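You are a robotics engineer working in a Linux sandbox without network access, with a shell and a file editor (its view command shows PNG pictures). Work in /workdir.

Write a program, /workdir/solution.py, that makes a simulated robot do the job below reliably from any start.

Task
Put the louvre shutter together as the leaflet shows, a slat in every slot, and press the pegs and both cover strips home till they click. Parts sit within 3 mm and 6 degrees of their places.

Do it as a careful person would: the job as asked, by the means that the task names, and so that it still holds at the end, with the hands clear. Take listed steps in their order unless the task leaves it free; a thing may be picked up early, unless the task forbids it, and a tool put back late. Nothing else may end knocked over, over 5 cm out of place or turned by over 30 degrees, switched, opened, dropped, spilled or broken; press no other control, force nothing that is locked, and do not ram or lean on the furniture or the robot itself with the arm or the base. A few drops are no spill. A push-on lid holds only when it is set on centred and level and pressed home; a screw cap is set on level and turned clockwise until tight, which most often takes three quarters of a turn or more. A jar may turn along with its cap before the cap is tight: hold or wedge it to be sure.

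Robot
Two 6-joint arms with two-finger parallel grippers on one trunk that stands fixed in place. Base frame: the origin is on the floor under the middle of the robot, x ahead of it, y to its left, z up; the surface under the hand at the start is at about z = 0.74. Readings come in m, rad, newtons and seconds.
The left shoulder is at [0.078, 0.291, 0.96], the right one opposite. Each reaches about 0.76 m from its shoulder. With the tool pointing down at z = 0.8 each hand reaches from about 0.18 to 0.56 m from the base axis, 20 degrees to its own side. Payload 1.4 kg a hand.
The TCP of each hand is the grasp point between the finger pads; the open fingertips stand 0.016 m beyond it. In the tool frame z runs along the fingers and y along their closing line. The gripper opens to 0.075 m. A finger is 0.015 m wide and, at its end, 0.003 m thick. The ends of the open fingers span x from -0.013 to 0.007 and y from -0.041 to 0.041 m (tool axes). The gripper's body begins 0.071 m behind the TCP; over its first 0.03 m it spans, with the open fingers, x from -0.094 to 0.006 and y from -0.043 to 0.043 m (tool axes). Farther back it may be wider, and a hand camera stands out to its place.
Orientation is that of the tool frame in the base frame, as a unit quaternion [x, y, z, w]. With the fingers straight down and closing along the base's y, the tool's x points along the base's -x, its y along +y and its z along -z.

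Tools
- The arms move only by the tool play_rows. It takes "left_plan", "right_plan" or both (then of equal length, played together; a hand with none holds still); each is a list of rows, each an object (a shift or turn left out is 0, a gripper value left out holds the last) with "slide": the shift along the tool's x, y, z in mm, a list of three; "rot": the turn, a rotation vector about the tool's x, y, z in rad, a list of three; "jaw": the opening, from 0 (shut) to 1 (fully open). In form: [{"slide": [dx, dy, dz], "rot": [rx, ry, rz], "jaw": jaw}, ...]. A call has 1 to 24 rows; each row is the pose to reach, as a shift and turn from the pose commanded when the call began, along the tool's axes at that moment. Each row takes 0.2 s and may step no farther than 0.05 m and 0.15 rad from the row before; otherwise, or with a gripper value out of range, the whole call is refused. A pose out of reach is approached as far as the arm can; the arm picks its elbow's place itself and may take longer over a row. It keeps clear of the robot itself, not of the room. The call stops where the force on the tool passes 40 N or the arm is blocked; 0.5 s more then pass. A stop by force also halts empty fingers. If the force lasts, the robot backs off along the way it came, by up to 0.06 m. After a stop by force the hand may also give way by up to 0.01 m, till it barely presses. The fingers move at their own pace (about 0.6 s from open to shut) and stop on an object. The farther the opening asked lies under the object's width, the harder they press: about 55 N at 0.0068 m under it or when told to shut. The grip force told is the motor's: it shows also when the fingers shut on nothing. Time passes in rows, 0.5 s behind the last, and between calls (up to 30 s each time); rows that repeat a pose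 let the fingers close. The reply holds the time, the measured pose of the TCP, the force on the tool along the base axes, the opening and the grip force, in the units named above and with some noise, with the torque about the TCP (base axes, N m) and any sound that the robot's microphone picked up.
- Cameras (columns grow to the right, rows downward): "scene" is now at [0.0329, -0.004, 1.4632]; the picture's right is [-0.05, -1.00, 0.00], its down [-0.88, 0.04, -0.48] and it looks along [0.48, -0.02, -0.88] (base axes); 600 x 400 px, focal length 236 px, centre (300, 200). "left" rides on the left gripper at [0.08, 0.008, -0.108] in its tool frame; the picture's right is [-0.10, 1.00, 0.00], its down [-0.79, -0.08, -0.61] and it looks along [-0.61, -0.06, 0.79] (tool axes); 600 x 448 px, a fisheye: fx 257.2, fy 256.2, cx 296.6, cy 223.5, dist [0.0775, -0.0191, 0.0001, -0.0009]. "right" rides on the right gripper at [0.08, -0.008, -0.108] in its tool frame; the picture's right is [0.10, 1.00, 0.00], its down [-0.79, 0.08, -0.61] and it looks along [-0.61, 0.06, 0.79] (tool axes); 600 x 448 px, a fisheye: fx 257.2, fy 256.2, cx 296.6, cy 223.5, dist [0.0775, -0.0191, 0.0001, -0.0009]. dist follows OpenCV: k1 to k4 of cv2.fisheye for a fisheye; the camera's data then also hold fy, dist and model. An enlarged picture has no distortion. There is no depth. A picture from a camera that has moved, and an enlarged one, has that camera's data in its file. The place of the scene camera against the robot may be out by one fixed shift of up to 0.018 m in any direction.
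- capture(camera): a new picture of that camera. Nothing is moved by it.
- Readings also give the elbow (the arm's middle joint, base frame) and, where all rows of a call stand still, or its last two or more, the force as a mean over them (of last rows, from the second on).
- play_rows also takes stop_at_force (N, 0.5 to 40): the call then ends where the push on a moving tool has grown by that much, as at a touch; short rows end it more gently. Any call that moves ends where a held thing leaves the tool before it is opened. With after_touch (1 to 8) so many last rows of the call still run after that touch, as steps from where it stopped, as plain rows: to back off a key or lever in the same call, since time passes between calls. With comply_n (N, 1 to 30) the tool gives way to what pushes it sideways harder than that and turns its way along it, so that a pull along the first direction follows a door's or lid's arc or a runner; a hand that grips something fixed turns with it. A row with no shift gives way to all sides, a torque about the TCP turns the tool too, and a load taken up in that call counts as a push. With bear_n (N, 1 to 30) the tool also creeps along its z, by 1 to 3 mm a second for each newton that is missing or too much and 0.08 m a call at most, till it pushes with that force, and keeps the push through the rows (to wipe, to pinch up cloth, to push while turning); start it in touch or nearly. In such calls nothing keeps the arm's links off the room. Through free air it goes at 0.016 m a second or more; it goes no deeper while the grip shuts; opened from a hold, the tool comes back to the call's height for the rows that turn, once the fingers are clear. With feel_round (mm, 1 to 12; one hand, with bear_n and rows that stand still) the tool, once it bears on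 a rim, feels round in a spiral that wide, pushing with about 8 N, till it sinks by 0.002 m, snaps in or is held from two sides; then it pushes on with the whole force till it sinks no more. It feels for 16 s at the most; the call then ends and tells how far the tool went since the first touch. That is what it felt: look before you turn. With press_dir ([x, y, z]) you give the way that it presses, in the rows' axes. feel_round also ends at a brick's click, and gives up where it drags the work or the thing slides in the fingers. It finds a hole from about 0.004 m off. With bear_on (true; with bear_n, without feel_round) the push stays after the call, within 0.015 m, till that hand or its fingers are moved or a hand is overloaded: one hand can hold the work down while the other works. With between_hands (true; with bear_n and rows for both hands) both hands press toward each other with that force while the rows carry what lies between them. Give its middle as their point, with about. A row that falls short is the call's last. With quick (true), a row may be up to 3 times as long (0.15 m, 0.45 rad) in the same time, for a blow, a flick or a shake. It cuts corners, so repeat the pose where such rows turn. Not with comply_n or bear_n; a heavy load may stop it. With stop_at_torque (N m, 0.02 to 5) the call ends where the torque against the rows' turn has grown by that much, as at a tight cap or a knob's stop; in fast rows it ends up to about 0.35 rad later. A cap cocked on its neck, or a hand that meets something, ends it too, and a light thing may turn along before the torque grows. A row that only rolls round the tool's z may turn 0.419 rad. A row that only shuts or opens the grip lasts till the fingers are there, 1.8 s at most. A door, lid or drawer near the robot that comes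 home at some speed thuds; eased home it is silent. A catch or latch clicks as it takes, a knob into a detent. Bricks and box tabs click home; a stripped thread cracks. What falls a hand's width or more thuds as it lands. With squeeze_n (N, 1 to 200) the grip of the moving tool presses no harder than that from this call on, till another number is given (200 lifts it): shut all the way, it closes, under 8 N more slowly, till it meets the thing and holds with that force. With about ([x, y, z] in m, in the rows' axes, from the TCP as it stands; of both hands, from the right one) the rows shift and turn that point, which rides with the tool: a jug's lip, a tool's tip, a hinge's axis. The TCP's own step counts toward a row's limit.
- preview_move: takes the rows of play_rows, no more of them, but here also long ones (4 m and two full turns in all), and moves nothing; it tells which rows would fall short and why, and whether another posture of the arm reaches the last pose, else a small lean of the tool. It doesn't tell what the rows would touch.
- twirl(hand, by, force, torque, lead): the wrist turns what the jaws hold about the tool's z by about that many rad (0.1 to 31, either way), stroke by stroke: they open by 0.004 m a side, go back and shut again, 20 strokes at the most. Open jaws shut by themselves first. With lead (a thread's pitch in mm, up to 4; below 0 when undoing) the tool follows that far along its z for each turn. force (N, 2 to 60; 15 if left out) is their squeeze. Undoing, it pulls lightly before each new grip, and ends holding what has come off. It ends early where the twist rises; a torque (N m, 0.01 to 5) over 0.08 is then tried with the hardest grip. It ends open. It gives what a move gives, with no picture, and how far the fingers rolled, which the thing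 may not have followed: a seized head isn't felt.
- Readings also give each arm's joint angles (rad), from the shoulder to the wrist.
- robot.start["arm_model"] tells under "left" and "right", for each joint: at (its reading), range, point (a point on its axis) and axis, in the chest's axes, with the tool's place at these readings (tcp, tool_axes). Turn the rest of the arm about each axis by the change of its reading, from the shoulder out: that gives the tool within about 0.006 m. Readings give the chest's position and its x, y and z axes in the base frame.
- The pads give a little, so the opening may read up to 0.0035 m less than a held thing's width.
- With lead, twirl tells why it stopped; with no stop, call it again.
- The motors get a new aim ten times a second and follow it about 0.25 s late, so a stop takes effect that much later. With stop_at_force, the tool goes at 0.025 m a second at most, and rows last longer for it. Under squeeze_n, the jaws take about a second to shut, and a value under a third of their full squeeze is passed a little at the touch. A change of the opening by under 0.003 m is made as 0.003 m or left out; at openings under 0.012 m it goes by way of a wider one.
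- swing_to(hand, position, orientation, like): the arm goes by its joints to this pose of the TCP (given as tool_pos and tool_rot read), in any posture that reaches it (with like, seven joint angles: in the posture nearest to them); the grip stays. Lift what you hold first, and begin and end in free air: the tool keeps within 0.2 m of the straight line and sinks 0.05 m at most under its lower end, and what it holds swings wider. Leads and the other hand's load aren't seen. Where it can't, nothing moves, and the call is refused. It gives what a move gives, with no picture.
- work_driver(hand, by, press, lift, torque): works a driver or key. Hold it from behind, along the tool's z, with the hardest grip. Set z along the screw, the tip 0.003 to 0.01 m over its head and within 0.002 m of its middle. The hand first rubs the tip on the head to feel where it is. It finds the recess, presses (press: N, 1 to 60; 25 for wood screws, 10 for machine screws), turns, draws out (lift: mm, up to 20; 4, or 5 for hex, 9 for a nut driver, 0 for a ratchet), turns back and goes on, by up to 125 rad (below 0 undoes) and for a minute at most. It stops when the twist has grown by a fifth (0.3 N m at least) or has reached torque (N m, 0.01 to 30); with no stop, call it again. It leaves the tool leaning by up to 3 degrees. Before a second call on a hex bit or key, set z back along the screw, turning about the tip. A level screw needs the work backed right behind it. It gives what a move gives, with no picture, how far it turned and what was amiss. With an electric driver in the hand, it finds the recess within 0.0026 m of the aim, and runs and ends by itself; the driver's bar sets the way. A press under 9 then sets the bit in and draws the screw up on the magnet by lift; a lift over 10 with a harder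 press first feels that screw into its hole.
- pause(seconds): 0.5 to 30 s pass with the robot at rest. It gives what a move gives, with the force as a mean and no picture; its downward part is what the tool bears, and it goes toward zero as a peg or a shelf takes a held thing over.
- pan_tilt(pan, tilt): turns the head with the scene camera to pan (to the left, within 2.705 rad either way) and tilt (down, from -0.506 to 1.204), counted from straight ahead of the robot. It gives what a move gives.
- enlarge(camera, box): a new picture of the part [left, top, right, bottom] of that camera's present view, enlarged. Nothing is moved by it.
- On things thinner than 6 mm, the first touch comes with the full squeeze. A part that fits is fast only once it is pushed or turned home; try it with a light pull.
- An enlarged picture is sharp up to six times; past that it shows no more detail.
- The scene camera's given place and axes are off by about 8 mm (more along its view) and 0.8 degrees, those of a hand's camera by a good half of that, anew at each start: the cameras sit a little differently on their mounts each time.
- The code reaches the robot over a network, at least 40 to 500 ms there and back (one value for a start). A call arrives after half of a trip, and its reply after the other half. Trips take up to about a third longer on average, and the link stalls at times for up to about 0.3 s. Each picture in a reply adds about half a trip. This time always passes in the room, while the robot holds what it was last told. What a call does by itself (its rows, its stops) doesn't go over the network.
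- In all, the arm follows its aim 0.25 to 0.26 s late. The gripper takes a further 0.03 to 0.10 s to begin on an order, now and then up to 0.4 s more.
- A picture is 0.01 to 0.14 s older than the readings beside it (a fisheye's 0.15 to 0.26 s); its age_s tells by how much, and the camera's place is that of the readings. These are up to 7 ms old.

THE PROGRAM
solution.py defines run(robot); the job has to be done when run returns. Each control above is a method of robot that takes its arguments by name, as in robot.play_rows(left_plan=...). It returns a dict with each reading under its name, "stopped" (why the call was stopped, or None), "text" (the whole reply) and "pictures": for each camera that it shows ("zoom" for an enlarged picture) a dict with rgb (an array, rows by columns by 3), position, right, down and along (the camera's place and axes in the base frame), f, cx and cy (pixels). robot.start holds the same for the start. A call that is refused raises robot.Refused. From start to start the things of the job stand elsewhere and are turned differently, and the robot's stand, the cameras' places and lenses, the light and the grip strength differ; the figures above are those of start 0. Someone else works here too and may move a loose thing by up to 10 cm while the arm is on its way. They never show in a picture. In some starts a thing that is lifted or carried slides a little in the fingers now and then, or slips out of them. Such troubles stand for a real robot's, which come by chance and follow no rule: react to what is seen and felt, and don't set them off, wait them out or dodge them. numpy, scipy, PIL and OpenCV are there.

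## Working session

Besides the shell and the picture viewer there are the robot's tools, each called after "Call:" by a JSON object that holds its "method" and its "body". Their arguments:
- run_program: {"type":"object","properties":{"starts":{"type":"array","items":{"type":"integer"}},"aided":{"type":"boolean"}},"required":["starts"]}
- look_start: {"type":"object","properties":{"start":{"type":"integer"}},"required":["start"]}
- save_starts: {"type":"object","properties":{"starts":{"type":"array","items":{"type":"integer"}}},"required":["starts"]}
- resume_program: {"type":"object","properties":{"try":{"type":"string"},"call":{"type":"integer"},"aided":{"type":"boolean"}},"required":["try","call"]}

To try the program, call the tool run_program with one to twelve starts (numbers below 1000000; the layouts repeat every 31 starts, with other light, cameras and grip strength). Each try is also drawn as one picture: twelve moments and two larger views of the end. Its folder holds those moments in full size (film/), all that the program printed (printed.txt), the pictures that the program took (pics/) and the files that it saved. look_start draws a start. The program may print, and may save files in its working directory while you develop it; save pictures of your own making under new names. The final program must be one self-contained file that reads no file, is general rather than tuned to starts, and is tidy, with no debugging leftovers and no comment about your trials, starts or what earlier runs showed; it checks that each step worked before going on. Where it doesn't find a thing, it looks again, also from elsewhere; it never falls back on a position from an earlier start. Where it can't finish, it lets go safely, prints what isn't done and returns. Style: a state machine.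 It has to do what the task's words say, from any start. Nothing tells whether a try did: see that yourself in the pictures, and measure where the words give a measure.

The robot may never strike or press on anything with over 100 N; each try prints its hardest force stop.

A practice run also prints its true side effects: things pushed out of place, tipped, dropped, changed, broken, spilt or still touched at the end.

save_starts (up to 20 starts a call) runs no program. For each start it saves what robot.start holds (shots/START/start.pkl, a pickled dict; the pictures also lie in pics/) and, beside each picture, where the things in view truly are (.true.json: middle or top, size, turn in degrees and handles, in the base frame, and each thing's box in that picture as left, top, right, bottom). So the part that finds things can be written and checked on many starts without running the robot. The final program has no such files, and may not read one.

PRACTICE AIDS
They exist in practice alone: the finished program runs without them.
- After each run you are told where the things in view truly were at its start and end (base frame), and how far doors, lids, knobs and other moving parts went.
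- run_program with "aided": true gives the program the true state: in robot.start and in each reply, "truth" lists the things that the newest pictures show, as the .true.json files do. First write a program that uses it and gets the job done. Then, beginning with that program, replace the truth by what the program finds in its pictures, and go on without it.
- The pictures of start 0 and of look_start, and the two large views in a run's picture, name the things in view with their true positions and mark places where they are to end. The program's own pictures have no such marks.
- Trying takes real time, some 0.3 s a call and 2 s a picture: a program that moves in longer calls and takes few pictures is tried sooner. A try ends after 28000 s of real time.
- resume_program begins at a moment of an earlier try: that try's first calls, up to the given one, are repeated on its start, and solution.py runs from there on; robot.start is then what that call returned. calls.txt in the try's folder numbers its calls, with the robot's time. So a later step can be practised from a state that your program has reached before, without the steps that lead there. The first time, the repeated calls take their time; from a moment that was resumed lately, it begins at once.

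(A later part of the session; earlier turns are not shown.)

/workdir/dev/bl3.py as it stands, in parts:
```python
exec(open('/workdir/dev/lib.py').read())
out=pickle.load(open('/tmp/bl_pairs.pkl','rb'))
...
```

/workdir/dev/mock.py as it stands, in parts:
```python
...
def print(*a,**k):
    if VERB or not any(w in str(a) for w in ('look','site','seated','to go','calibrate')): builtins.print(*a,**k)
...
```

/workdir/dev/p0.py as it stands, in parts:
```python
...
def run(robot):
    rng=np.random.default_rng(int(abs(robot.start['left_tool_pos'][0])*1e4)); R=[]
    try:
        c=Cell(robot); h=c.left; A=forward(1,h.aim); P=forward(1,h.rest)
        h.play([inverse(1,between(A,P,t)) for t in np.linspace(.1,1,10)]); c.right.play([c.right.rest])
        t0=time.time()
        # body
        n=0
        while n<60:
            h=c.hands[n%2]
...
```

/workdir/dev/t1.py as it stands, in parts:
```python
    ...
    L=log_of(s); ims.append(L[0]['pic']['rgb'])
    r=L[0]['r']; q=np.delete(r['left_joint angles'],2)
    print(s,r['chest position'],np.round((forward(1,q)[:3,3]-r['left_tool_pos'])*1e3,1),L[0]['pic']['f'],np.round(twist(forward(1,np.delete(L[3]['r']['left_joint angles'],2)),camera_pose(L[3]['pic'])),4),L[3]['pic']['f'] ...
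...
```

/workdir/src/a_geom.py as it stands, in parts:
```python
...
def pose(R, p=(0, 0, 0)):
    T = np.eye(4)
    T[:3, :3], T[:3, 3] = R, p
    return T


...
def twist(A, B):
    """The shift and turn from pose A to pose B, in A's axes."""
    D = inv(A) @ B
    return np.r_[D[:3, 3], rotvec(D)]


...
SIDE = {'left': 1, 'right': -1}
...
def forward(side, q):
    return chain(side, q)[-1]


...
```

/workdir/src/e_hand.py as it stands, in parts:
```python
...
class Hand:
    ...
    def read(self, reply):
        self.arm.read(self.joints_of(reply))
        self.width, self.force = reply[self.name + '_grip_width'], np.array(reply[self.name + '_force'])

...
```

```bash
cd /workdir; cat runs/030_start8/out.txt; cat runs/030_start3/out.txt | sed -n 1,34p
```

```text
[ 416.8  606.1 1350.8 1184.7 1570.8  416.8] [  15.1  545.5 1482.9 1102.8  970.9   18.3]
still 0 l u [  -1.9    3.4    3.6    2.2   -3.4   -2.2] r u [   2.7    9.5    0.3    1.5   -4.9   -0.8] 5.8
still 0 l u [  -1.9    3.4    3.6    2.2   -3.4   -2.2] r u [   2.7    9.5    0.3    1.5   -4.9   -0.8] 6.7
ramp+ 3 l u [   0.4   -2.2   -2.1    4.8   -0.1    0.7] r u [   3.7   10.3    3.8    1.4   -1.8    0.2] 7.7
ramp+ 6 l u [  -0.1    1.3    0.6    2.9   -0.8    0.6] r u [   3.9   12.9    6.7   -3.9    1.1    1.2] 8.6
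ramp+ 9 l u [   2.0    0.8   -2.7    6.2    3.7    3.8] r u [   4.1   13.5   11.4   -4.5    4.2    3.2] 9.5
ramp+ 12 l u [   2.5    3.2    1.7   -1.8    4.9    4.7] r u [   2.8    8.7   12.3   -1.7    2.3   -0.8] 10.5
ramp+ 15 l u [   2.5    5.0    3.9    2.0    7.9    3.8] r u [   3.8    5.7    7.7    1.9    5.0    0.3] 11.4
ramp+ 18 l u [   2.2    6.7    4.0    1.5    3.6    5.8] r u [   3.9    7.6    9.6   -4.5    4.8   -0.7] 12.3
ramp+ 21 l u [   2.4    4.9   -0.0    5.6    7.0    6.8] r u [   3.6   10.6   12.9   -8.3    7.9   -0.7] 13.3
ramp+ 24 l u [   1.2    3.7   -0.9    5.6    4.7    0.8] r u [   5.0    9.6   14.0   -6.8   10.5    0.4] 14.2
ramp+ 27 l u [   2.3    4.8    2.0    6.9    5.6    0.9] r u [   1.5   10.6   14.9   -5.9    5.1   -1.8] 15.2
ramp+ 30 l u [   1.0    2.3    0.2    7.5    2.1   -0.3] r u [   1.6    7.0    9.1   -3.3    3.9   -0.7] 16.1
ramp+ 33 l u [   4.5    7.0    3.2    2.2    6.9    4.7] r u [   3.9    6.5    9.2    0.3    5.9    2.3] 17.1
ramp+ 36 l u [   4.6    2.5   -0.5    5.2    9.4    5.9] r u [   5.2    4.9    7.5    1.2    9.0    3.2] 18.0
ramp+ 39 l u [  -0.3    3.6   -2.7    8.1    3.8    1.8] r u [   5.3    5.7    8.4    2.7    7.8    5.3] 18.9
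ramp+ 42 l u [   1.3    1.8   -5.2   10.7    7.0    4.7] r u [   6.0    6.2    8.3    5.2    8.8    6.3] 19.9
still 42 l u [   1.5    1.9   -4.7    9.3    6.9    4.7] r u [   7.0    3.0    3.9    5.4    7.7    6.4] 21.5
ramp- 39 l u [  -0.2   -1.2   -7.9    6.0    3.8    1.7] r u [   4.2    0.3    0.9    2.5    4.6    3.4] 22.4
ramp- 36 l u [   0.7   -4.2   -2.2    1.7    4.8   -1.2] r u [   2.6   -1.7    0.2   -0.9    1.6    2.4] 23.4
ramp- 33 l u [  -2.3   -4.7    0.4   -1.4   -0.2   -2.2] r u [   1.5   -2.6    1.7   -4.3   -1.3   -0.7] 24.3
ramp- 30 l u [  -5.5   -5.3   -1.7   -4.8   -3.1   -5.3] r u [  -2.0   -0.6    4.9   -6.1   -4.2   -3.7] 25.3
ramp- 27 l u [  -1.9   -7.5   -2.6    1.8    1.1   -5.3] r u [  -2.3   -3.3    1.9   -6.9   -4.0   -3.7] 26.2
ramp- 24 l u [  -2.0   -5.0   -0.3   -3.3   -2.3   -4.2] r u [  -2.7   -3.4    1.9   -7.6   -7.4   -4.7] 27.1
ramp- 21 l u [  -4.4   -3.1    3.8   -6.2   -5.1   -5.2] r u [  -2.4   -4.8    0.2   -7.2   -5.7   -4.8] 28.1
ramp- 18 l u [  -2.1   -6.7    0.6   -0.8   -0.9   -7.3] r u [  -2.5   -1.7    4.8  -10.2   -5.9   -3.8] 29.1
ramp- 15 l u [  -3.5   -8.8   -3.0   -3.8   -4.1   -8.3] r u [  -3.3   -3.0    1.3   -9.2   -8.8   -4.8] 30.0
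ramp- 12 l u [  -4.0   -5.0    0.0   -6.9   -7.3   -7.2] r u [  -3.1   -4.7   -1.2   -9.2   -8.1   -6.7] 30.9
ramp- 9 l u [  -2.1   -4.3   -2.0   -4.4   -3.2   -7.2] r u [  -2.8   -1.9    3.1  -11.4   -8.4   -5.6] 31.9
ramp- 6 l u [  -3.0   -2.4    4.6   -7.7   -6.3   -8.2] r u [  -2.9   -1.3    2.6  -11.1   -7.0   -6.7] 32.8
ramp- 3 l u [  -2.3   -3.7    4.8   -1.9   -2.2   -1.3] r u [  -5.0   -2.8    4.7  -13.8   -8.9   -9.8] 33.8
ramp- 0 l u [  -4.0   -5.2    2.0   -5.1   -5.3   -2.2] r u [  -1.6   -4.2    1.8   -8.9   -8.1   -5.7] 34.7
still 0 l u [  -4.0   -5.2    2.0   -5.1   -5.3   -2.2] r u [  -1.6   -4.2    1.8   -8.9   -8.1   -5.7] 36.3
step12 12 l u [   1.4    5.5    2.9   -1.7    2.5    2.8] r u [   5.0    7.9   13.4   -3.3    3.6    0.4] 37.4
step12 24 l u [   2.0    2.3    0.9    8.2    8.2    4.7] r u [   1.7   13.4   13.9   -3.5    2.2   -2.8] 38.5
step12 36 l u [   1.3    1.2   -1.0    5.2    4.6    0.8] r u [   3.9    4.0    4.7   -5.8    7.1    0.2] 39.7
step12 48 l u [   2.0    2.6   -1.2    7.6    4.7    1.7] r u [   3.7    7.1    8.9    1.7    6.9   -1.7] 40.9
step12 36 l u [  -4.4   -8.0   -4.4   -0.7   -2.1   -4.2] r u [   1.6   -3.0    3.4   -5.3   -1.9   -1.8] 42.0
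step12 24 l u [  -2.1  -12.9  -12.3    3.1   -4.3   -4.2] r u [   1.3   -1.0    0.5   -3.1   -9.2   -1.7] 43.1
step12 12 l u [  -2.7  -12.3  -10.8    2.0   -5.0   -7.3] r u [  -0.5   -6.8   -3.2   -0.3   -8.3   -2.7] 44.3
step12 0 l u [  -3.6  -14.6  -13.8    2.6   -7.5   -9.1] r u [   0.8   -3.0   -2.3    0.4   -6.2   -0.7] 45.4
step30 30 l u [   1.7    5.5    1.0    0.7    1.8   -0.2] r u [   5.7    1.6   -4.0   11.2    3.7    1.3] 46.6
still 30 l u [   2.0    4.7    0.8    1.4    1.7   -0.1] r u [   3.4    1.2   -6.4   10.6    3.7    1.3] 47.6
step30 60 l u [   3.7    5.8    4.7    4.6    9.8    3.8] r u [   4.4    7.2    4.1    1.7    1.3    1.2] 48.8
still 60 l u [   3.7    5.8    4.7    4.6    9.8    3.8] r u [   4.2    6.9    4.1    1.6    1.3    1.2] 49.8
step30 30 l u [  -4.1   -3.9   -1.5    3.3   -0.8   -5.2] r u [   0.7  -11.6  -11.2    2.5   -5.8   -3.8] 50.9
still 30 l u [  -3.3   -3.3   -1.2    2.7   -1.2   -5.2] r u [   0.8  -11.0  -10.7    2.1   -6.1   -3.7] 51.9
step30 0 l u [  -2.0   -9.9   -4.8   -4.7   -2.3   -7.2] r u [   2.7  -11.4   -9.7    0.4   -5.0    2.3] 53.0
still 0 l u [  -2.4  -10.4   -5.5   -3.8   -3.2   -7.3] r u [   2.8  -10.9   -8.9   -0.3   -4.8    2.2] 54.0
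step30 -30 l u [  -1.2  -12.0   -5.3   -3.3   -3.8   -7.3] r u [   1.3   -5.2   -6.3   -1.8  -10.5   -4.6] 55.1
still -30 l u [  -1.8  -11.7   -5.1   -2.8   -4.4   -7.1] r u [   1.3   -5.2   -6.3   -1.8  -10.5   -4.6] 56.1
step30 0 l u [   5.5   -1.1   -6.3    7.6    4.5    2.9] r u [  10.0    0.6   -2.6   14.6    5.9   13.3] 57.2
still 0 l u [   6.0   -1.0   -6.4    7.6    6.2    2.9] r u [  10.0    0.8   -2.6   14.7    5.9   13.3] 58.2
run-up30 0 l u [   8.7    0.6   -7.1   11.4    6.9    6.8] r u [   7.5    4.6    5.9    4.1    6.1    9.2] 59.7
run-up30 3 l u [   7.0   10.1    8.0    0.0    4.3    9.9] r u [   7.7    3.8    8.9    0.2    7.1    4.2] 61.2
run-up30 6 l u [   5.7    8.4    4.5    3.9    5.9    1.8] r u [   8.0    4.0   -2.3    8.1    4.6    5.4] 62.8
run-up30 9 l u [   5.1    7.8    0.3    7.2    8.6    1.8] r u [   8.4    3.3   -2.6    8.0    3.9   10.3] 64.4
run-up20 0 l u [   4.8    8.8    3.1    5.0    4.8    1.8] r u [  10.2    8.1    9.1    4.6    6.0    6.3] 65.9
run-up20 3 l u [   4.4    7.6    6.6    2.1    5.0    0.8] r u [   5.5    6.6    7.8   -1.8    4.8    2.3] 67.7
run-up20 6 l u [   5.6   -1.1   -6.3    7.6    7.9    1.7] r u [   5.2    6.0    4.6    4.1    3.0    3.3] 69.2
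run-up20 9 l u [   3.5    4.8   -1.3    8.3    6.9   -0.2] r u [   1.5    6.1    8.9   -2.2    3.7   -0.7] 70.8
slow40 0 l u [   2.1    5.5    2.2    4.9    5.1   -0.3] r u [   3.9    2.6    1.0    7.2    6.4    8.2] 73.0
slow40 3 l u [   2.7    7.0    6.2    5.3    6.8    4.8] r u [   5.6    7.7   12.3   -3.4    5.1    4.2] 75.1
slow40 6 l u [   3.8    0.1   -3.4   10.4    7.8    5.8] r u [   6.6   14.3   15.3   -2.1    7.2    7.2] 77.3
slow40 9 l u [   0.0    2.5   -2.4    9.0    5.7    3.8] r u [   5.9    8.7   13.1    0.3    9.6    3.4] 79.5
dither 0 l u [  -0.4    2.5    7.2   -1.3    1.9   -0.2] r u [   1.1    1.7    8.0   -5.4    0.7    2.3] 81.8
dither 3 l u [  -2.1    1.8    5.1    1.0    1.2   -1.3] r u [   3.1    0.7    2.0   -1.8   -0.5    2.4] 84.2
dither 6 l u [  -2.2    4.7    0.9    3.8    0.4   -3.2] r u [   3.2    3.6    6.8   -1.0    1.2    0.2] 86.5
dither 9 l u [  -0.6    1.5    0.8    3.2    3.9   -0.2] r u [   2.1    6.7   11.6   -0.2   -2.8    1.2] 88.9
dither12 0 l u [  -1.8   -3.4   -1.3    7.5    1.6   -5.2] r u [   3.3    5.0    8.5   -3.0    1.9    1.3] 90.8
dither12 3 l u [  -1.3    3.0    7.2    2.3    2.8   -1.2] r u [   2.5    2.0    6.1   -3.3    3.5   -1.6] 92.8
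dither12 6 l u [  -1.2    3.7    7.7    1.2    2.8    0.8] r u [   4.2    0.3    6.1   -1.2    3.1    5.2] 94.7
dither12 9 l u [  -2.1    4.1    3.7   -1.2    1.7   -3.2] r u [   1.0    1.7    3.4   -1.3    3.0   -0.7] 96.7
wall calls/pics [  80.0    0.0] cpu 3
[ 416.8  606.1 1350.8 1184.7 1570.8  416.8] [  15.1  545.5 1482.9 1102.8  970.9   18.3]
still 0 l u [   2.3    4.1    2.5    2.6    1.5    1.9] r u [   1.7    5.1    4.4    0.9   -6.3   -0.7] 6.4
still 0 l u [   2.3    4.1    2.5    2.6    1.5    1.9] r u [   1.7    5.0    4.3    0.7   -6.3   -0.7] 7.3
ramp+ 3 l u [   3.4   -0.0   -1.6    5.5    4.5    2.9] r u [   3.9    4.4    4.1    2.9   -2.8    0.2] 8.2
ramp+ 6 l u [   5.7    3.9    1.0   -2.3    5.9    3.8] r u [   2.5    4.8    5.4    3.0   -0.5    0.4] 9.0
ramp+ 9 l u [   3.2    4.0    2.9    1.0    6.0    3.8] r u [   5.3    2.0    3.2    6.6    2.9    1.3] 10.0
ramp+ 12 l u [   2.7    5.4    3.4    3.8    4.8    4.8] r u [   2.8    4.6    6.1   -1.8    2.0   -0.7] 10.9
ramp+ 15 l u [   4.8    2.0   -1.0    5.8    7.4    5.9] r u [   3.7    6.9    9.5   -3.8    4.8   -1.7] 11.8
ramp+ 18 l u [   2.1    1.2   -2.4    6.8    1.7    3.8] r u [   5.5    8.3   11.6   -1.3    7.7   -0.7] 12.7
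ramp+ 21 l u [   2.6    4.0    0.4    0.5    3.9    2.8] r u [   2.9    1.3   -0.7    4.3    5.9    4.3] 13.6
ramp+ 24 l u [   5.5    1.4   -0.6    3.0    6.9    5.7] r u [   2.0    3.8    2.4    3.0    4.7    4.3] 14.5
ramp+ 27 l u [   1.4    1.7   -3.1    6.4    2.5    3.8] r u [   4.5    2.4    1.5    5.2    8.3    5.2] 15.3
ramp+ 30 l u [   2.8    4.1    0.6   -0.3    5.4    4.9] r u [   2.7    2.9    3.9    3.6    7.9    4.3] 16.2
ramp+ 33 l u [   4.6    4.1    1.3    3.4    8.9    6.8] r u [   1.8    4.7    5.4    4.7    6.7    6.3] 17.1
ramp+ 36 l u [   0.5    6.4    4.6    3.2    2.9    5.7] r u [   4.6    1.8    2.0    7.7    9.5    9.4] 18.0
ramp+ 39 l u [   2.3    3.1    0.7    6.9    5.6    6.9] r u [   2.9    3.2    4.7    0.7    5.9    6.3] 18.8
ramp+ 42 l u [   5.2    5.9    3.4    4.4    6.6    2.8] r u [   2.4    4.0    1.7    3.5    6.0    6.2] 19.7
still 42 l u [   2.9    6.0    3.8    2.9    6.7    2.8] r u [   2.4    4.0    1.7    3.5    6.0    6.2] 21.2
ramp- 39 l u [   1.8    4.9    5.4   -5.0    3.8   -0.2] r u [  -0.3    1.5   -1.4    0.8    3.1    3.2] 22.1
ramp- 36 l u [  -1.4    1.8    7.4   -6.0    0.9   -3.1] r u [   0.9    0.2    0.5   -0.6   -0.5    0.4] 23.4
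ramp- 33 l u [  -2.2   -0.5    5.0   -7.9   -2.2   -6.2] r u [  -2.9   -3.5   -2.8   -3.1   -2.9   -2.7] 24.3
ramp- 30 l u [  -3.2   -2.6    1.7   -0.9   -3.2   -7.2] r u [  -1.9   -5.7   -0.7   -4.8   -1.2   -2.7] 25.2
ramp- 27 l u [  -3.6   -4.2   -0.2   -3.3   -6.0   -8.2] r u [  -3.0   -6.1    1.0   -7.6   -4.0   -3.7] 26.0
ramp- 24 l u [  -1.3   -5.1   -1.9   -1.9   -0.2    2.8] r u [  -2.3   -9.5   -1.7   -5.6   -3.4   -2.6] 26.9
ramp- 21 l u [  -3.2   -4.5   -1.0   -5.6   -3.7   -0.0] r u [  -2.7   -7.4   -0.5   -6.4   -5.8   -2.8] 27.8
ramp- 18 l u [  -5.0   -4.8    0.7    1.2   -4.3   -1.2] r u [  -3.4   -6.8   -2.2   -2.6   -6.1   -1.7] 28.7
ramp- 15 l u [  -4.0   -6.4   -1.1   -2.3   -4.3   -1.2] r u [  -3.0   -8.4   -4.7   -0.5   -7.1   -1.7] 29.6
ramp- 12 l u [  -5.4   -2.7    0.2   -4.5   -7.5   -4.1] r u [  -3.5   -9.2   -7.0   -1.7  -10.2   -0.7] 30.5
ramp- 9 l u [  -2.7   -5.2   -1.2   -4.3   -1.5   -2.1] r u [  -5.6   -8.3   -6.5    0.4  -10.0   -2.7] 31.3
ramp- 6 l u [  -2.8   -5.9   -1.0    1.1   -4.4   -3.2] r u [  -3.3   -7.1   -3.1    0.1   -7.0   -1.7] 32.2
ramp- 3 l u [  -4.7   -7.4   -2.6   -2.8   -7.0   -6.4] r u [  -2.8   -8.2   -7.0    1.3   -7.1   -1.7] 33.1
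ramp- 0 l u [  -2.3   -5.2   -1.6   -2.6   -3.2   -4.2] r u [  -5.6   -8.6   -7.5   -2.2  -10.5   -4.6] 34.0
still 0 l u [  -3.0   -5.8   -1.4   -2.8   -3.8   -4.1] r u [  -5.7   -8.5   -7.4   -2.0  -10.5   -4.6] 35.4
step12 12 l u [   2.9    5.3    7.9    0.2    1.7    2.8] r u [   2.5    2.5    4.6    3.6    2.0    2.3] 36.5
```

```bash
cd /workdir; cat > /tmp/v3.py <<'EOF'
exec(open('/workdir/dev/lib.py').read())
np.set_printoptions(formatter={'float':lambda v:f'{v:7.2f}'},linewidth=220)
C=pickle.load(open('runs/030_start8/calls.pkl','rb'))
for c in C[2:45]:
    r=c['r']; q=np.delete(r['left_joint angles'],2); T=forward(1,q)
    R=Rotation.from_quat(r['left_tool_rot']).as_matrix(); U=pose(R,r['left_tool_pos'])
    print(c['n'],q*1e3,'refined-raw',(c['q']['left']-q)*1e3,'tool-FK',twist(T,U)*1e3)
print(C[5]['r']['text'])
print(C[5]['r']['left_tool_pos'],[repr(float(x)) for x in C[5]['r']['left_tool_pos']])
EOF
python3 /tmp/v3.py
```

```text
3 [ 419.00  602.00 1354.00 1187.00 1574.00  419.00] refined-raw [  -0.29    0.65    0.37   -0.08    0.16   -0.03] tool-FK [   0.05    0.18    0.34   -2.50    0.02   -0.00]
4 [ 419.00  602.00 1354.00 1187.00 1574.00  419.00] refined-raw [  -0.29    0.65    0.37   -0.08    0.16   -0.03] tool-FK [   0.05    0.18    0.34   -2.50    0.02   -0.00]
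5 [ 419.00  611.00 1346.00 1187.00 1574.00  419.00] refined-raw [   0.34    0.29   -0.31   -0.52   -0.14    0.08] tool-FK [  -0.12   -0.24    0.07   -2.09   -0.90   -0.01]
6 [ 422.00  611.00 1346.00 1182.00 1578.00  422.00] refined-raw [   0.87   -0.24   -0.55   -0.39   -0.40    0.13] tool-FK [  -0.07   -0.50   -0.20    1.52   -0.69    2.00]
7 [ 424.00  614.00 1339.00 1182.00 1576.00  422.00] refined-raw [  -0.24    0.26    0.07   -0.11    0.12   -0.02] tool-FK [  -0.05    0.11    0.12   -1.96    0.15    0.03]
8 [ 426.00  614.00 1340.00 1171.00 1578.00  424.00] refined-raw [   0.26    0.91    0.50   -0.12   -0.07    0.03] tool-FK [   0.21   -0.04    0.46   -0.28    0.09    0.06]
9 [ 429.00  616.00 1339.00 1171.00 1578.00  428.00] refined-raw [   0.31    0.08    0.70    0.67   -0.12   -0.02] tool-FK [   0.42    0.03    0.14    0.08    1.18    1.06]
10 [ 433.00  618.00 1337.00 1168.00 1585.00  429.00] refined-raw [  -0.46   -0.58   -0.23    0.16    0.18   -0.06] tool-FK [  -0.16    0.18   -0.28   -0.89   -1.17   -1.86]
11 [ 435.00  623.00 1330.00 1169.00 1585.00  431.00] refined-raw [   0.34   -0.81   -0.23    0.32   -0.18    0.01] tool-FK [   0.04   -0.16   -0.39    0.67   -0.26    0.13]
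12 [ 440.00  627.00 1326.00 1166.00 1590.00  440.00] refined-raw [  -0.39   -0.64   -0.10    0.35    0.14   -0.06] tool-FK [  -0.07    0.18   -0.28   -0.25    0.62    0.22]
13 [ 442.00  628.00 1325.00 1164.00 1592.00  443.00] refined-raw [  -0.50    0.28    0.78    0.61    0.23   -0.10] tool-FK [   0.26    0.40    0.25    0.59    1.32   -2.74]
14 [ 445.00  634.00 1321.00 1162.00 1599.00  447.00] refined-raw [   0.76   -0.19    0.02    0.15   -0.33    0.06] tool-FK [   0.20   -0.32   -0.09    0.88    0.34    2.33]
15 [ 445.00  632.00 1321.00 1154.00 1597.00  445.00] refined-raw [   0.23    0.10   -0.04   -0.11   -0.09    0.03] tool-FK [   0.02   -0.12    0.03    0.77    0.50    0.44]
16 [ 449.00  639.00 1314.00 1154.00 1597.00  447.00] refined-raw [  -0.81    0.62    0.35   -0.06    0.37   -0.08] tool-FK [  -0.06    0.41    0.34   -1.40    0.54   -1.51]
17 [ 456.00  641.00 1309.00 1154.00 1606.00  454.00] refined-raw [   0.06    0.53    0.12   -0.24   -0.01    0.02] tool-FK [   0.03   -0.03    0.25    1.12    1.24    0.64]
18 [ 457.00  646.00 1304.00 1154.00 1606.00  454.00] refined-raw [   0.44    0.29   -0.38   -0.59   -0.18    0.09] tool-FK [  -0.12   -0.31    0.06    1.07    1.25   -0.36]
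19 [ 457.00  646.00 1304.00 1152.00 1606.00  454.00] refined-raw [   0.27    0.17    0.13    0.02   -0.10    0.02] tool-FK [   0.11   -0.09    0.09    0.19    1.05   -0.30]
20 [ 456.00  646.00 1304.00 1152.00 1606.00  454.00] refined-raw [  -0.01    0.28   -0.14   -0.33    0.01    0.03] tool-FK [  -0.10   -0.05    0.10    0.24    1.04    0.70]
21 [ 452.00  646.00 1312.00 1150.00 1602.00  454.00] refined-raw [   0.11    0.31    0.58    0.38   -0.03   -0.02] tool-FK [   0.30    0.08    0.22   -0.63   -0.14    0.54]
22 [ 452.00  644.00 1318.00 1150.00 1604.00  452.00] refined-raw [   0.09   -0.18    0.21    0.34   -0.04   -0.02] tool-FK [   0.14    0.03   -0.05   -1.04    1.12    0.52]
23 [ 452.00  641.00 1319.00 1150.00 1604.00  452.00] refined-raw [   0.27    0.35    0.11   -0.12   -0.10    0.04] tool-FK [   0.09   -0.11    0.16    0.08   -1.08    0.51]
24 [ 445.00  641.00 1321.00 1159.00 1597.00  449.00] refined-raw [   0.65   -0.45    0.19    0.50   -0.29    0.03] tool-FK [   0.29   -0.21   -0.18    0.76   -0.12    2.26]
25 [ 443.00  635.00 1326.00 1157.00 1597.00  445.00] refined-raw [  -0.18    0.10    0.48    0.42    0.08   -0.05] tool-FK [   0.20    0.19    0.12   -0.47    0.56    0.32]
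26 [ 442.00  630.00 1333.00 1157.00 1597.00  443.00] refined-raw [   0.16    0.19    0.57    0.46   -0.06   -0.02] tool-FK [   0.31    0.06    0.17    0.42    0.74   -0.72]
27 [ 436.00  630.00 1333.00 1166.00 1590.00  442.00] refined-raw [   0.89    0.80    0.42   -0.12   -0.35    0.10] tool-FK [   0.33   -0.33    0.40    0.05   -0.45    2.12]
28 [ 435.00  630.00 1333.00 1166.00 1590.00  440.00] refined-raw [   0.29   -0.15   -0.16   -0.06   -0.13    0.04] tool-FK [  -0.01   -0.16   -0.10    0.07   -0.46    1.12]
29 [ 433.00  623.00 1339.00 1166.00 1590.00  436.00] refined-raw [  -0.25    0.08   -0.18   -0.24    0.11   -0.01] tool-FK [  -0.16    0.06    0.01    1.69    0.42   -0.88]
30 [ 428.00  620.00 1340.00 1171.00 1583.00  433.00] refined-raw [  -0.10   -0.66   -0.19    0.27    0.02   -0.03] tool-FK [  -0.05    0.03   -0.31    0.66    0.72   -0.94]
31 [ 426.00  614.00 1349.00 1171.00 1583.00  431.00] refined-raw [  -0.26    0.50    0.36    0.02    0.14   -0.03] tool-FK [   0.07    0.17    0.27    1.93    1.99   -0.96]
32 [ 422.00  613.00 1353.00 1180.00 1576.00  421.00] refined-raw [   0.03   -0.17   -0.35   -0.24   -0.03    0.02] tool-FK [  -0.15   -0.09   -0.13    0.55   -1.90    0.98]
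33 [ 421.00  611.00 1353.00 1180.00 1576.00  419.00] refined-raw [  -0.21    0.28   -0.18   -0.38    0.10    0.01] tool-FK [  -0.17    0.03    0.09   -0.27   -0.08   -0.01]
34 [ 421.00  611.00 1353.00 1180.00 1576.00  419.00] refined-raw [  -0.21    0.28   -0.18   -0.38    0.10    0.01] tool-FK [  -0.17    0.03    0.09   -0.27   -0.08   -0.01]
35 [ 428.00  613.00 1342.00 1171.00 1580.00  426.00] refined-raw [  -0.65   -0.42   -0.33   -0.04    0.26   -0.06] tool-FK [  -0.26    0.23   -0.22   -0.08    0.00    0.07]
36 [ 438.00  628.00 1328.00 1169.00 1587.00  436.00] refined-raw [   0.81   -0.20   -0.25   -0.12   -0.36    0.09] tool-FK [   0.07   -0.41   -0.14    1.68   -0.12    2.12]
37 [ 452.00  641.00 1314.00 1154.00 1602.00  452.00] refined-raw [  -0.49   -0.15   -0.17   -0.08    0.20   -0.04] tool-FK [  -0.19    0.18   -0.08   -0.20   -1.04   -1.49]
38 [ 463.00  651.00 1302.00 1145.00 1614.00  463.00] refined-raw [  -0.24    0.45   -0.41   -0.73    0.11    0.04] tool-FK [  -0.31   -0.03    0.14   -0.78   -1.70    0.95]
39 [ 457.00  651.00 1311.00 1148.00 1609.00  457.00] refined-raw [   0.20   -0.90   -0.58    0.01   -0.12    0.02] tool-FK [  -0.18   -0.18   -0.49    0.36   -2.79    0.57]
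40 [ 443.00  642.00 1314.00 1164.00 1599.00  445.00] refined-raw [  -0.08    1.01    0.47   -0.21    0.07    0.00] tool-FK [   0.13    0.09    0.51    0.20    1.61    0.31]
41 [ 431.00  630.00 1328.00 1175.00 1588.00  436.00] refined-raw [   0.49    0.34   -0.02   -0.26   -0.20    0.07] tool-FK [   0.06   -0.24    0.13    0.01   -0.98    1.07]
42 [ 421.00  621.00 1337.00 1187.00 1578.00  426.00] refined-raw [  -0.65   -0.34    0.04    0.28    0.27   -0.09] tool-FK [  -0.08    0.31   -0.13    1.97   -0.14   -1.01]
43 [ 445.00  630.00 1321.00 1155.00 1599.00  447.00] refined-raw [   0.11    0.57    0.79    0.43   -0.02   -0.03] tool-FK [   0.38    0.12    0.37    0.10    0.28    0.50]
44 [ 445.00  632.00 1321.00 1155.00 1599.00  447.00] refined-raw [  -0.18   -0.65    0.61    1.07    0.06   -0.10] tool-FK [   0.34    0.27   -0.18    0.96    0.47    0.46]
45 [ 473.00  660.00 1295.00 1129.00 1621.00  473.00] refined-raw [   0.10    0.26    0.48    0.33   -0.03   -0.02] tool-FK [   0.25    0.07    0.18   -1.51    0.07    1.50]
time: 8.6
left_tool_pos: [0.4012, 0.1279, 0.8992]
left_tool_rot: [0.001, 1.0, 0.002, 0.003]
left_force: [-0.5, 0.4, -0.9]
left_ft_torque: [-0.01, 0.02, 0.03]
left_grip_width: 0.0102
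left_grip_force: 0.0
left_joint angles: [0.422, 0.611, 0.0, 1.346, 1.182, 1.578, 0.422]
left_elbow: [0.216, 0.2299, 1.1761]
right_tool_pos: [0.422, -0.1997, 0.9215]
right_tool_rot: [-0.001, 0.956, 0.293, 0.007]
right_force: [-0.2, 0.0, -0.1]
right_ft_torque: [-0.01, 0.01, 0.03]
right_grip_width: 0.0102
right_grip_force: 0.2
right_joint angles: [0.017, 0.539, 0.0, 1.484, 1.093, 0.976, 0.023]
right_elbow: [0.2149, -0.297, 1.1872]
left joints allow a turn about the tool's z of: [2.618, -1.571]
right joints allow a turn about the tool's z of: [2.094, -2.094]
chest position: [0.0001, -0.0, 0.96]
chest axes: [[1.0, 0.0, 0.0], [0.0, 1.0, 0.0], [0.0, 0.0, 1.0]]
head pan, tilt: [0.026, 0.908]
[0.4012, 0.1279, 0.8992] ['0.4012', '0.1279', '0.8992']
```

```bash
cd /workdir; cat > /tmp/v4.py <<'EOF'
exec(open('/workdir/dev/lib.py').read())
np.set_printoptions(formatter={'float':lambda v:f'{v:5.1f}'},linewidth=220)
for s in (8,):
    C=pickle.load(open(f'runs/030_start{s}/calls.pkl','rb'))
    st=pickle.load(open(f'shots/{s}/start.pkl','rb')) if 0 else None
    lines=open(f'runs/030_start{s}/out.txt').read().splitlines()[1:]
    SG=np.array([1,1,-1,-1,1,1])
    for c,l in zip(C[2:],lines):
        us=[np.array(x.split(),float)*SG*1e-3 for x in re.findall(r'\[([^\]]*)\]',l)]
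        o=[]
        for h,u in zip(SIDE,us):
            q=c['q'][h]; o.append(twist(forward(SIDE[h],q+u),forward(SIDE[h],q))*1e3)
        print(f'{l[:12]:12s}',*o)
EOF
python3 /tmp/v4.py
```

```text
still 0 l u  [  1.3   0.3  -0.5  -4.1   0.8  -0.3] [ -0.3   0.2  -3.2   4.8  -8.0  -1.3]
still 0 l u  [  1.3   0.3  -0.5  -4.1   0.8  -0.3] [ -0.3   0.2  -3.2   4.8  -8.0  -1.3]
ramp+ 3 l u  [  0.6   0.5   0.2  -2.1   4.4   0.3] [  0.5   0.2  -3.1   1.7  -6.3  -0.0]
ramp+ 6 l u  [  0.7   0.4  -0.4  -1.6   1.7   0.7] [  0.0   0.6  -3.2  -1.3 -10.5  -3.6]
ramp+ 9 l u  [  0.5   0.6  -1.2   2.2   4.0   1.8] [  1.1   0.5  -2.6  -4.3  -7.7  -3.5]
ramp+ 12 l u [ -0.3   0.3  -0.8   5.8  -1.0   2.2] [  2.3  -0.3  -0.9  -2.2   0.1   4.2]
ramp+ 15 l u [  1.2   0.4  -1.2   6.8   4.1   1.3] [  1.8  -0.1  -1.2  -4.9   1.3   5.0]
ramp+ 18 l u [  0.8   0.9  -1.7   3.7   0.4   3.6] [  0.9  -0.1  -1.2  -4.8  -4.1   2.6]
ramp+ 21 l u [  1.0   0.5  -2.1   6.0   3.6   4.4] [  0.9   0.6  -1.4  -8.0  -6.7   0.4]
ramp+ 24 l u [  0.8   0.1  -1.9   3.8   2.9  -0.4] [  1.4   0.2  -1.2 -10.5  -4.3   2.5]
ramp+ 27 l u [  1.7   0.8  -1.7   3.2   6.1  -1.3] [  2.1   0.6  -0.7  -5.1  -1.9   2.2]
ramp+ 30 l u [  1.5   0.8  -1.1  -0.5   5.8  -1.1] [  1.3   0.4  -0.7  -3.9  -1.7   1.4]
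ramp+ 33 l u [  0.4   1.2  -2.1   6.7   1.6   0.2] [  1.9  -0.2  -1.2  -5.7   0.7   2.6]
ramp+ 36 l u [  0.6   0.9  -1.4   7.3   6.1   1.4] [  1.6  -0.2  -1.3  -8.7   0.9   3.2]
ramp+ 39 l u [  1.1  -0.1  -2.3   2.6   3.3   2.2] [  2.1  -0.5  -1.5  -7.4   2.1   2.1]
ramp+ 42 l u [  1.1   0.1  -2.3   4.6   6.4   3.5] [  2.5  -0.5  -1.9  -8.3   3.5   2.7]
still 42 l u [  0.8   0.1  -2.2   4.9   5.5   3.3] [  1.4  -1.1  -1.8  -7.3   2.0   2.9]
ramp- 39 l u [ -0.4  -0.8  -1.5   3.7   1.0   1.9] [  0.4  -0.7  -0.9  -4.4   0.6   1.8]
ramp- 36 l u [  0.3  -0.5   1.0   2.7   5.4  -1.8] [ -0.3  -1.0   0.1  -1.5  -0.5   0.3]
ramp- 33 l u [  0.6  -0.9   1.9  -1.7   3.2   0.2] [ -0.5  -1.4   0.9   1.3  -0.9   2.0]
ramp- 30 l u [ -0.3  -2.3   1.8  -2.0  -2.5   0.2] [  0.2  -0.7   1.6   4.1   0.4   1.7]
ramp- 27 l u [  0.7  -1.0   2.1  -1.8   6.5  -3.2] [ -0.6  -0.7   2.0   3.9  -0.4   0.8]
ramp- 24 l u [ -0.2  -0.8   1.9  -2.6   0.3  -2.2] [ -0.7  -1.2   2.1   7.3  -0.8   1.2]
ramp- 21 l u [  0.3  -1.1   2.2  -4.8  -1.6  -0.8] [ -1.0  -1.1   2.2   5.6  -0.8   1.6]
ramp- 18 l u [  0.7  -0.8   2.6  -3.5   5.5  -5.1] [ -0.6  -1.1   2.2   5.8  -2.0  -0.3]
ramp- 15 l u [ -0.7  -1.5   2.8  -4.5   0.0  -4.8] [ -1.2  -1.1   2.1   8.6  -2.6  -0.6]
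ramp- 12 l u [ -1.0  -1.2   2.2  -5.8  -4.8  -3.2] [ -1.8  -1.0   2.1   7.9  -3.3   1.0]
ramp- 9 l u  [ -1.1  -1.1   1.4  -2.0  -3.3  -5.1] [ -1.3  -1.2   2.0   8.2  -4.0  -0.3]
ramp- 6 l u  [ -0.3  -0.6   2.2  -5.4  -3.3  -5.2] [ -1.3  -0.8   1.8   6.8  -4.6   0.3]
ramp- 3 l u  [  1.3  -0.1   2.4  -4.7   5.1   1.0] [ -1.1  -0.9   3.1   8.8  -2.7   2.1]
ramp- 0 l u  [  0.0  -0.8   2.6  -5.7  -0.2   1.8] [ -1.1  -1.8   2.1   8.0  -1.7   2.7]
still 0 l u  [  0.0  -0.8   2.6  -5.7  -0.2   1.8] [ -1.1  -1.8   2.1   8.0  -1.7   2.7]
step12 12 l  [ -0.0   0.3  -1.4   4.0  -2.9   1.4] [  2.1  -1.1  -0.9  -3.5  -0.8   5.0]
step12 24 l  [  2.1   0.6  -1.1   4.5   9.7   2.8] [  2.2   0.8  -1.8  -2.3  -3.3   2.6]
step12 36 l  [  0.9   0.2  -0.9   2.8   4.7  -0.4] [ -0.5   0.1  -1.0  -7.2  -6.0   0.3]
step12 48 l  [  1.1   0.7  -1.6   2.4   5.5  -0.1] [  2.1   0.3  -1.5  -6.6   1.5   6.7]
step12 36 l  [  0.0  -1.8   2.1  -3.0   1.6   0.3] [ -0.2  -1.8   1.4   2.0  -0.0   3.7]
step12 24 l  [ -1.5  -1.1   2.1  -5.4   1.5  -2.0] [ -0.7  -2.2   0.2   9.1  -2.4   1.9]
step12 12 l  [ -1.4  -1.2   2.2  -6.0   1.1  -4.5] [ -0.6  -2.0   1.5   8.4   2.8   4.1]
step12 0 l u [ -2.0  -1.4   2.4  -8.2   0.0  -5.5] [ -0.5  -1.5   0.3   6.2   0.3   2.0]
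step30 30 l  [ -0.2   0.4  -1.9   3.2  -2.6  -2.0] [  0.7  -0.3  -2.7  -3.4   1.8   6.5]
still 30 l u [ -0.1   0.6  -1.6   2.5  -1.5  -2.2] [  0.1   0.6  -2.5  -3.5   0.9   3.2]
step30 60 l  [  1.7   1.0  -1.5   6.8   7.7   0.3] [  0.6  -0.4  -2.5  -1.3  -3.4   1.8]
still 60 l u [  1.7   1.0  -1.5   6.8   7.7   0.3] [  0.6  -0.4  -2.3  -1.2  -3.1   1.8]
step30 30 l  [  1.3  -1.3   1.0  -3.0   4.7  -0.9] [ -2.0  -1.9   1.3   5.9   1.8   5.9]
still 30 l u [  1.0  -1.0   0.9  -3.0   3.7  -1.8] [ -2.0  -1.9   1.2   6.2   1.3   5.7]
step30 0 l u [ -1.5  -1.4   2.8  -2.3  -0.6  -5.2] [ -2.3  -2.8   1.0   5.0   0.1   1.1]
still 0 l u  [ -1.5  -1.4   2.8  -3.4  -0.3  -4.9] [ -2.3  -2.8   1.0   4.8  -0.3   1.1]
step30 -30 l [ -1.6  -0.7   3.3  -4.9   1.7  -6.2] [ -2.0  -2.2   0.1  10.5  -3.0   4.0]
still -30 l  [ -1.4  -0.7   3.2  -5.6   1.9  -5.4] [ -2.0  -2.2   0.1  10.5  -3.0   4.0]
step30 0 l u [ -0.5   1.4  -1.3   3.2   4.0  -2.6] [  1.4  -1.8  -3.2  -5.8   3.8   1.4]
still 0 l u  [ -0.5   1.3  -1.4   4.8   4.5  -3.1] [  1.4  -1.8  -3.2  -5.8   3.7   1.3]
run-up30 0 l [ -0.3   2.5  -2.3   4.9   6.1  -1.9] [  1.5  -1.3  -2.0  -6.0   0.3   0.0]
run-up30 3 l [  0.6   2.8  -2.0   4.8  -0.2   2.9] [  1.5  -1.6  -1.2  -7.0   0.2   5.1]
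run-up30 6 l [  0.9   1.8  -2.3   5.3   2.4  -3.9] [  0.2  -0.7  -3.4  -4.5  -2.9   2.2]
run-up30 9 l [  0.9   1.1  -3.2   7.9   3.3  -3.3] [  0.0  -1.2  -3.4  -3.8  -2.9  -2.2]
run-up20 0 l [  0.9   1.6  -2.8   4.7   1.3  -3.0] [  2.1  -1.7  -3.0  -5.9  -1.1   5.3]
run-up20 3 l [  1.3   1.5  -1.5   4.1   3.0  -3.6] [  0.9  -0.6  -1.6  -4.8  -3.5   1.9]
run-up20 6 l [ -0.3   0.9  -1.4   6.2   5.4  -3.9] [  1.3  -0.5  -2.1  -2.9  -0.6   2.5]
run-up20 9 l [  1.1   0.7  -2.5   5.3   4.9  -3.7] [  1.5   0.3  -0.5  -3.7  -0.2   2.3]
slow40 0 l u [  1.3   0.5  -1.8   4.0   3.5  -2.4] [  1.3   0.1  -1.6  -6.3   2.5  -1.8]
slow40 3 l u [  2.3   1.1  -1.6   4.4   6.9   2.1] [  1.7  -1.0  -1.1  -5.1  -2.1   1.1]
slow40 6 l u [  1.3   1.0  -1.3   4.3   9.5   2.0] [  2.4  -0.2  -2.8  -7.2  -4.5  -2.4]
slow40 9 l u [  1.6  -0.1  -1.9   3.5   6.1   3.8] [  2.6  -0.2  -1.5  -9.5   0.8   4.1]
dither 0 l u [  1.6   0.2   0.6   0.4   3.9   0.2] [  0.8  -1.0   0.8  -0.7   0.1  -0.9]
dither 3 l u [  1.9  -0.3   0.4  -0.7   4.4   0.8] [ -0.2  -1.3  -0.4   0.5  -2.2  -0.1]
dither 6 l u [  1.2  -0.6  -1.7   0.4   0.2  -1.0] [  1.1  -0.9  -0.5  -1.2   0.1   3.7]
dither 9 l u [  1.2  -0.4  -0.6   2.5   3.9   0.4] [  2.5  -1.2  -0.4   2.9   2.7   3.2]
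dither12 0 l [  1.9  -0.4   0.6  -2.5   9.4  -3.4] [  1.1  -0.8  -0.6  -1.9  -1.4   1.7]
dither12 3 l [  2.6   0.0   0.3  -0.1   7.1   0.1] [  0.6  -0.5   0.1  -3.5  -0.7   4.1]
dither12 6 l [  2.4   0.1   0.2   0.4   5.9   2.0] [  1.0  -1.7   0.1  -3.0   1.5   0.9]
dither12 9 l [  0.9  -0.9  -0.7   2.2  -0.8  -1.1] [  0.5   0.1  -0.1  -3.0  -0.1   1.8]
```

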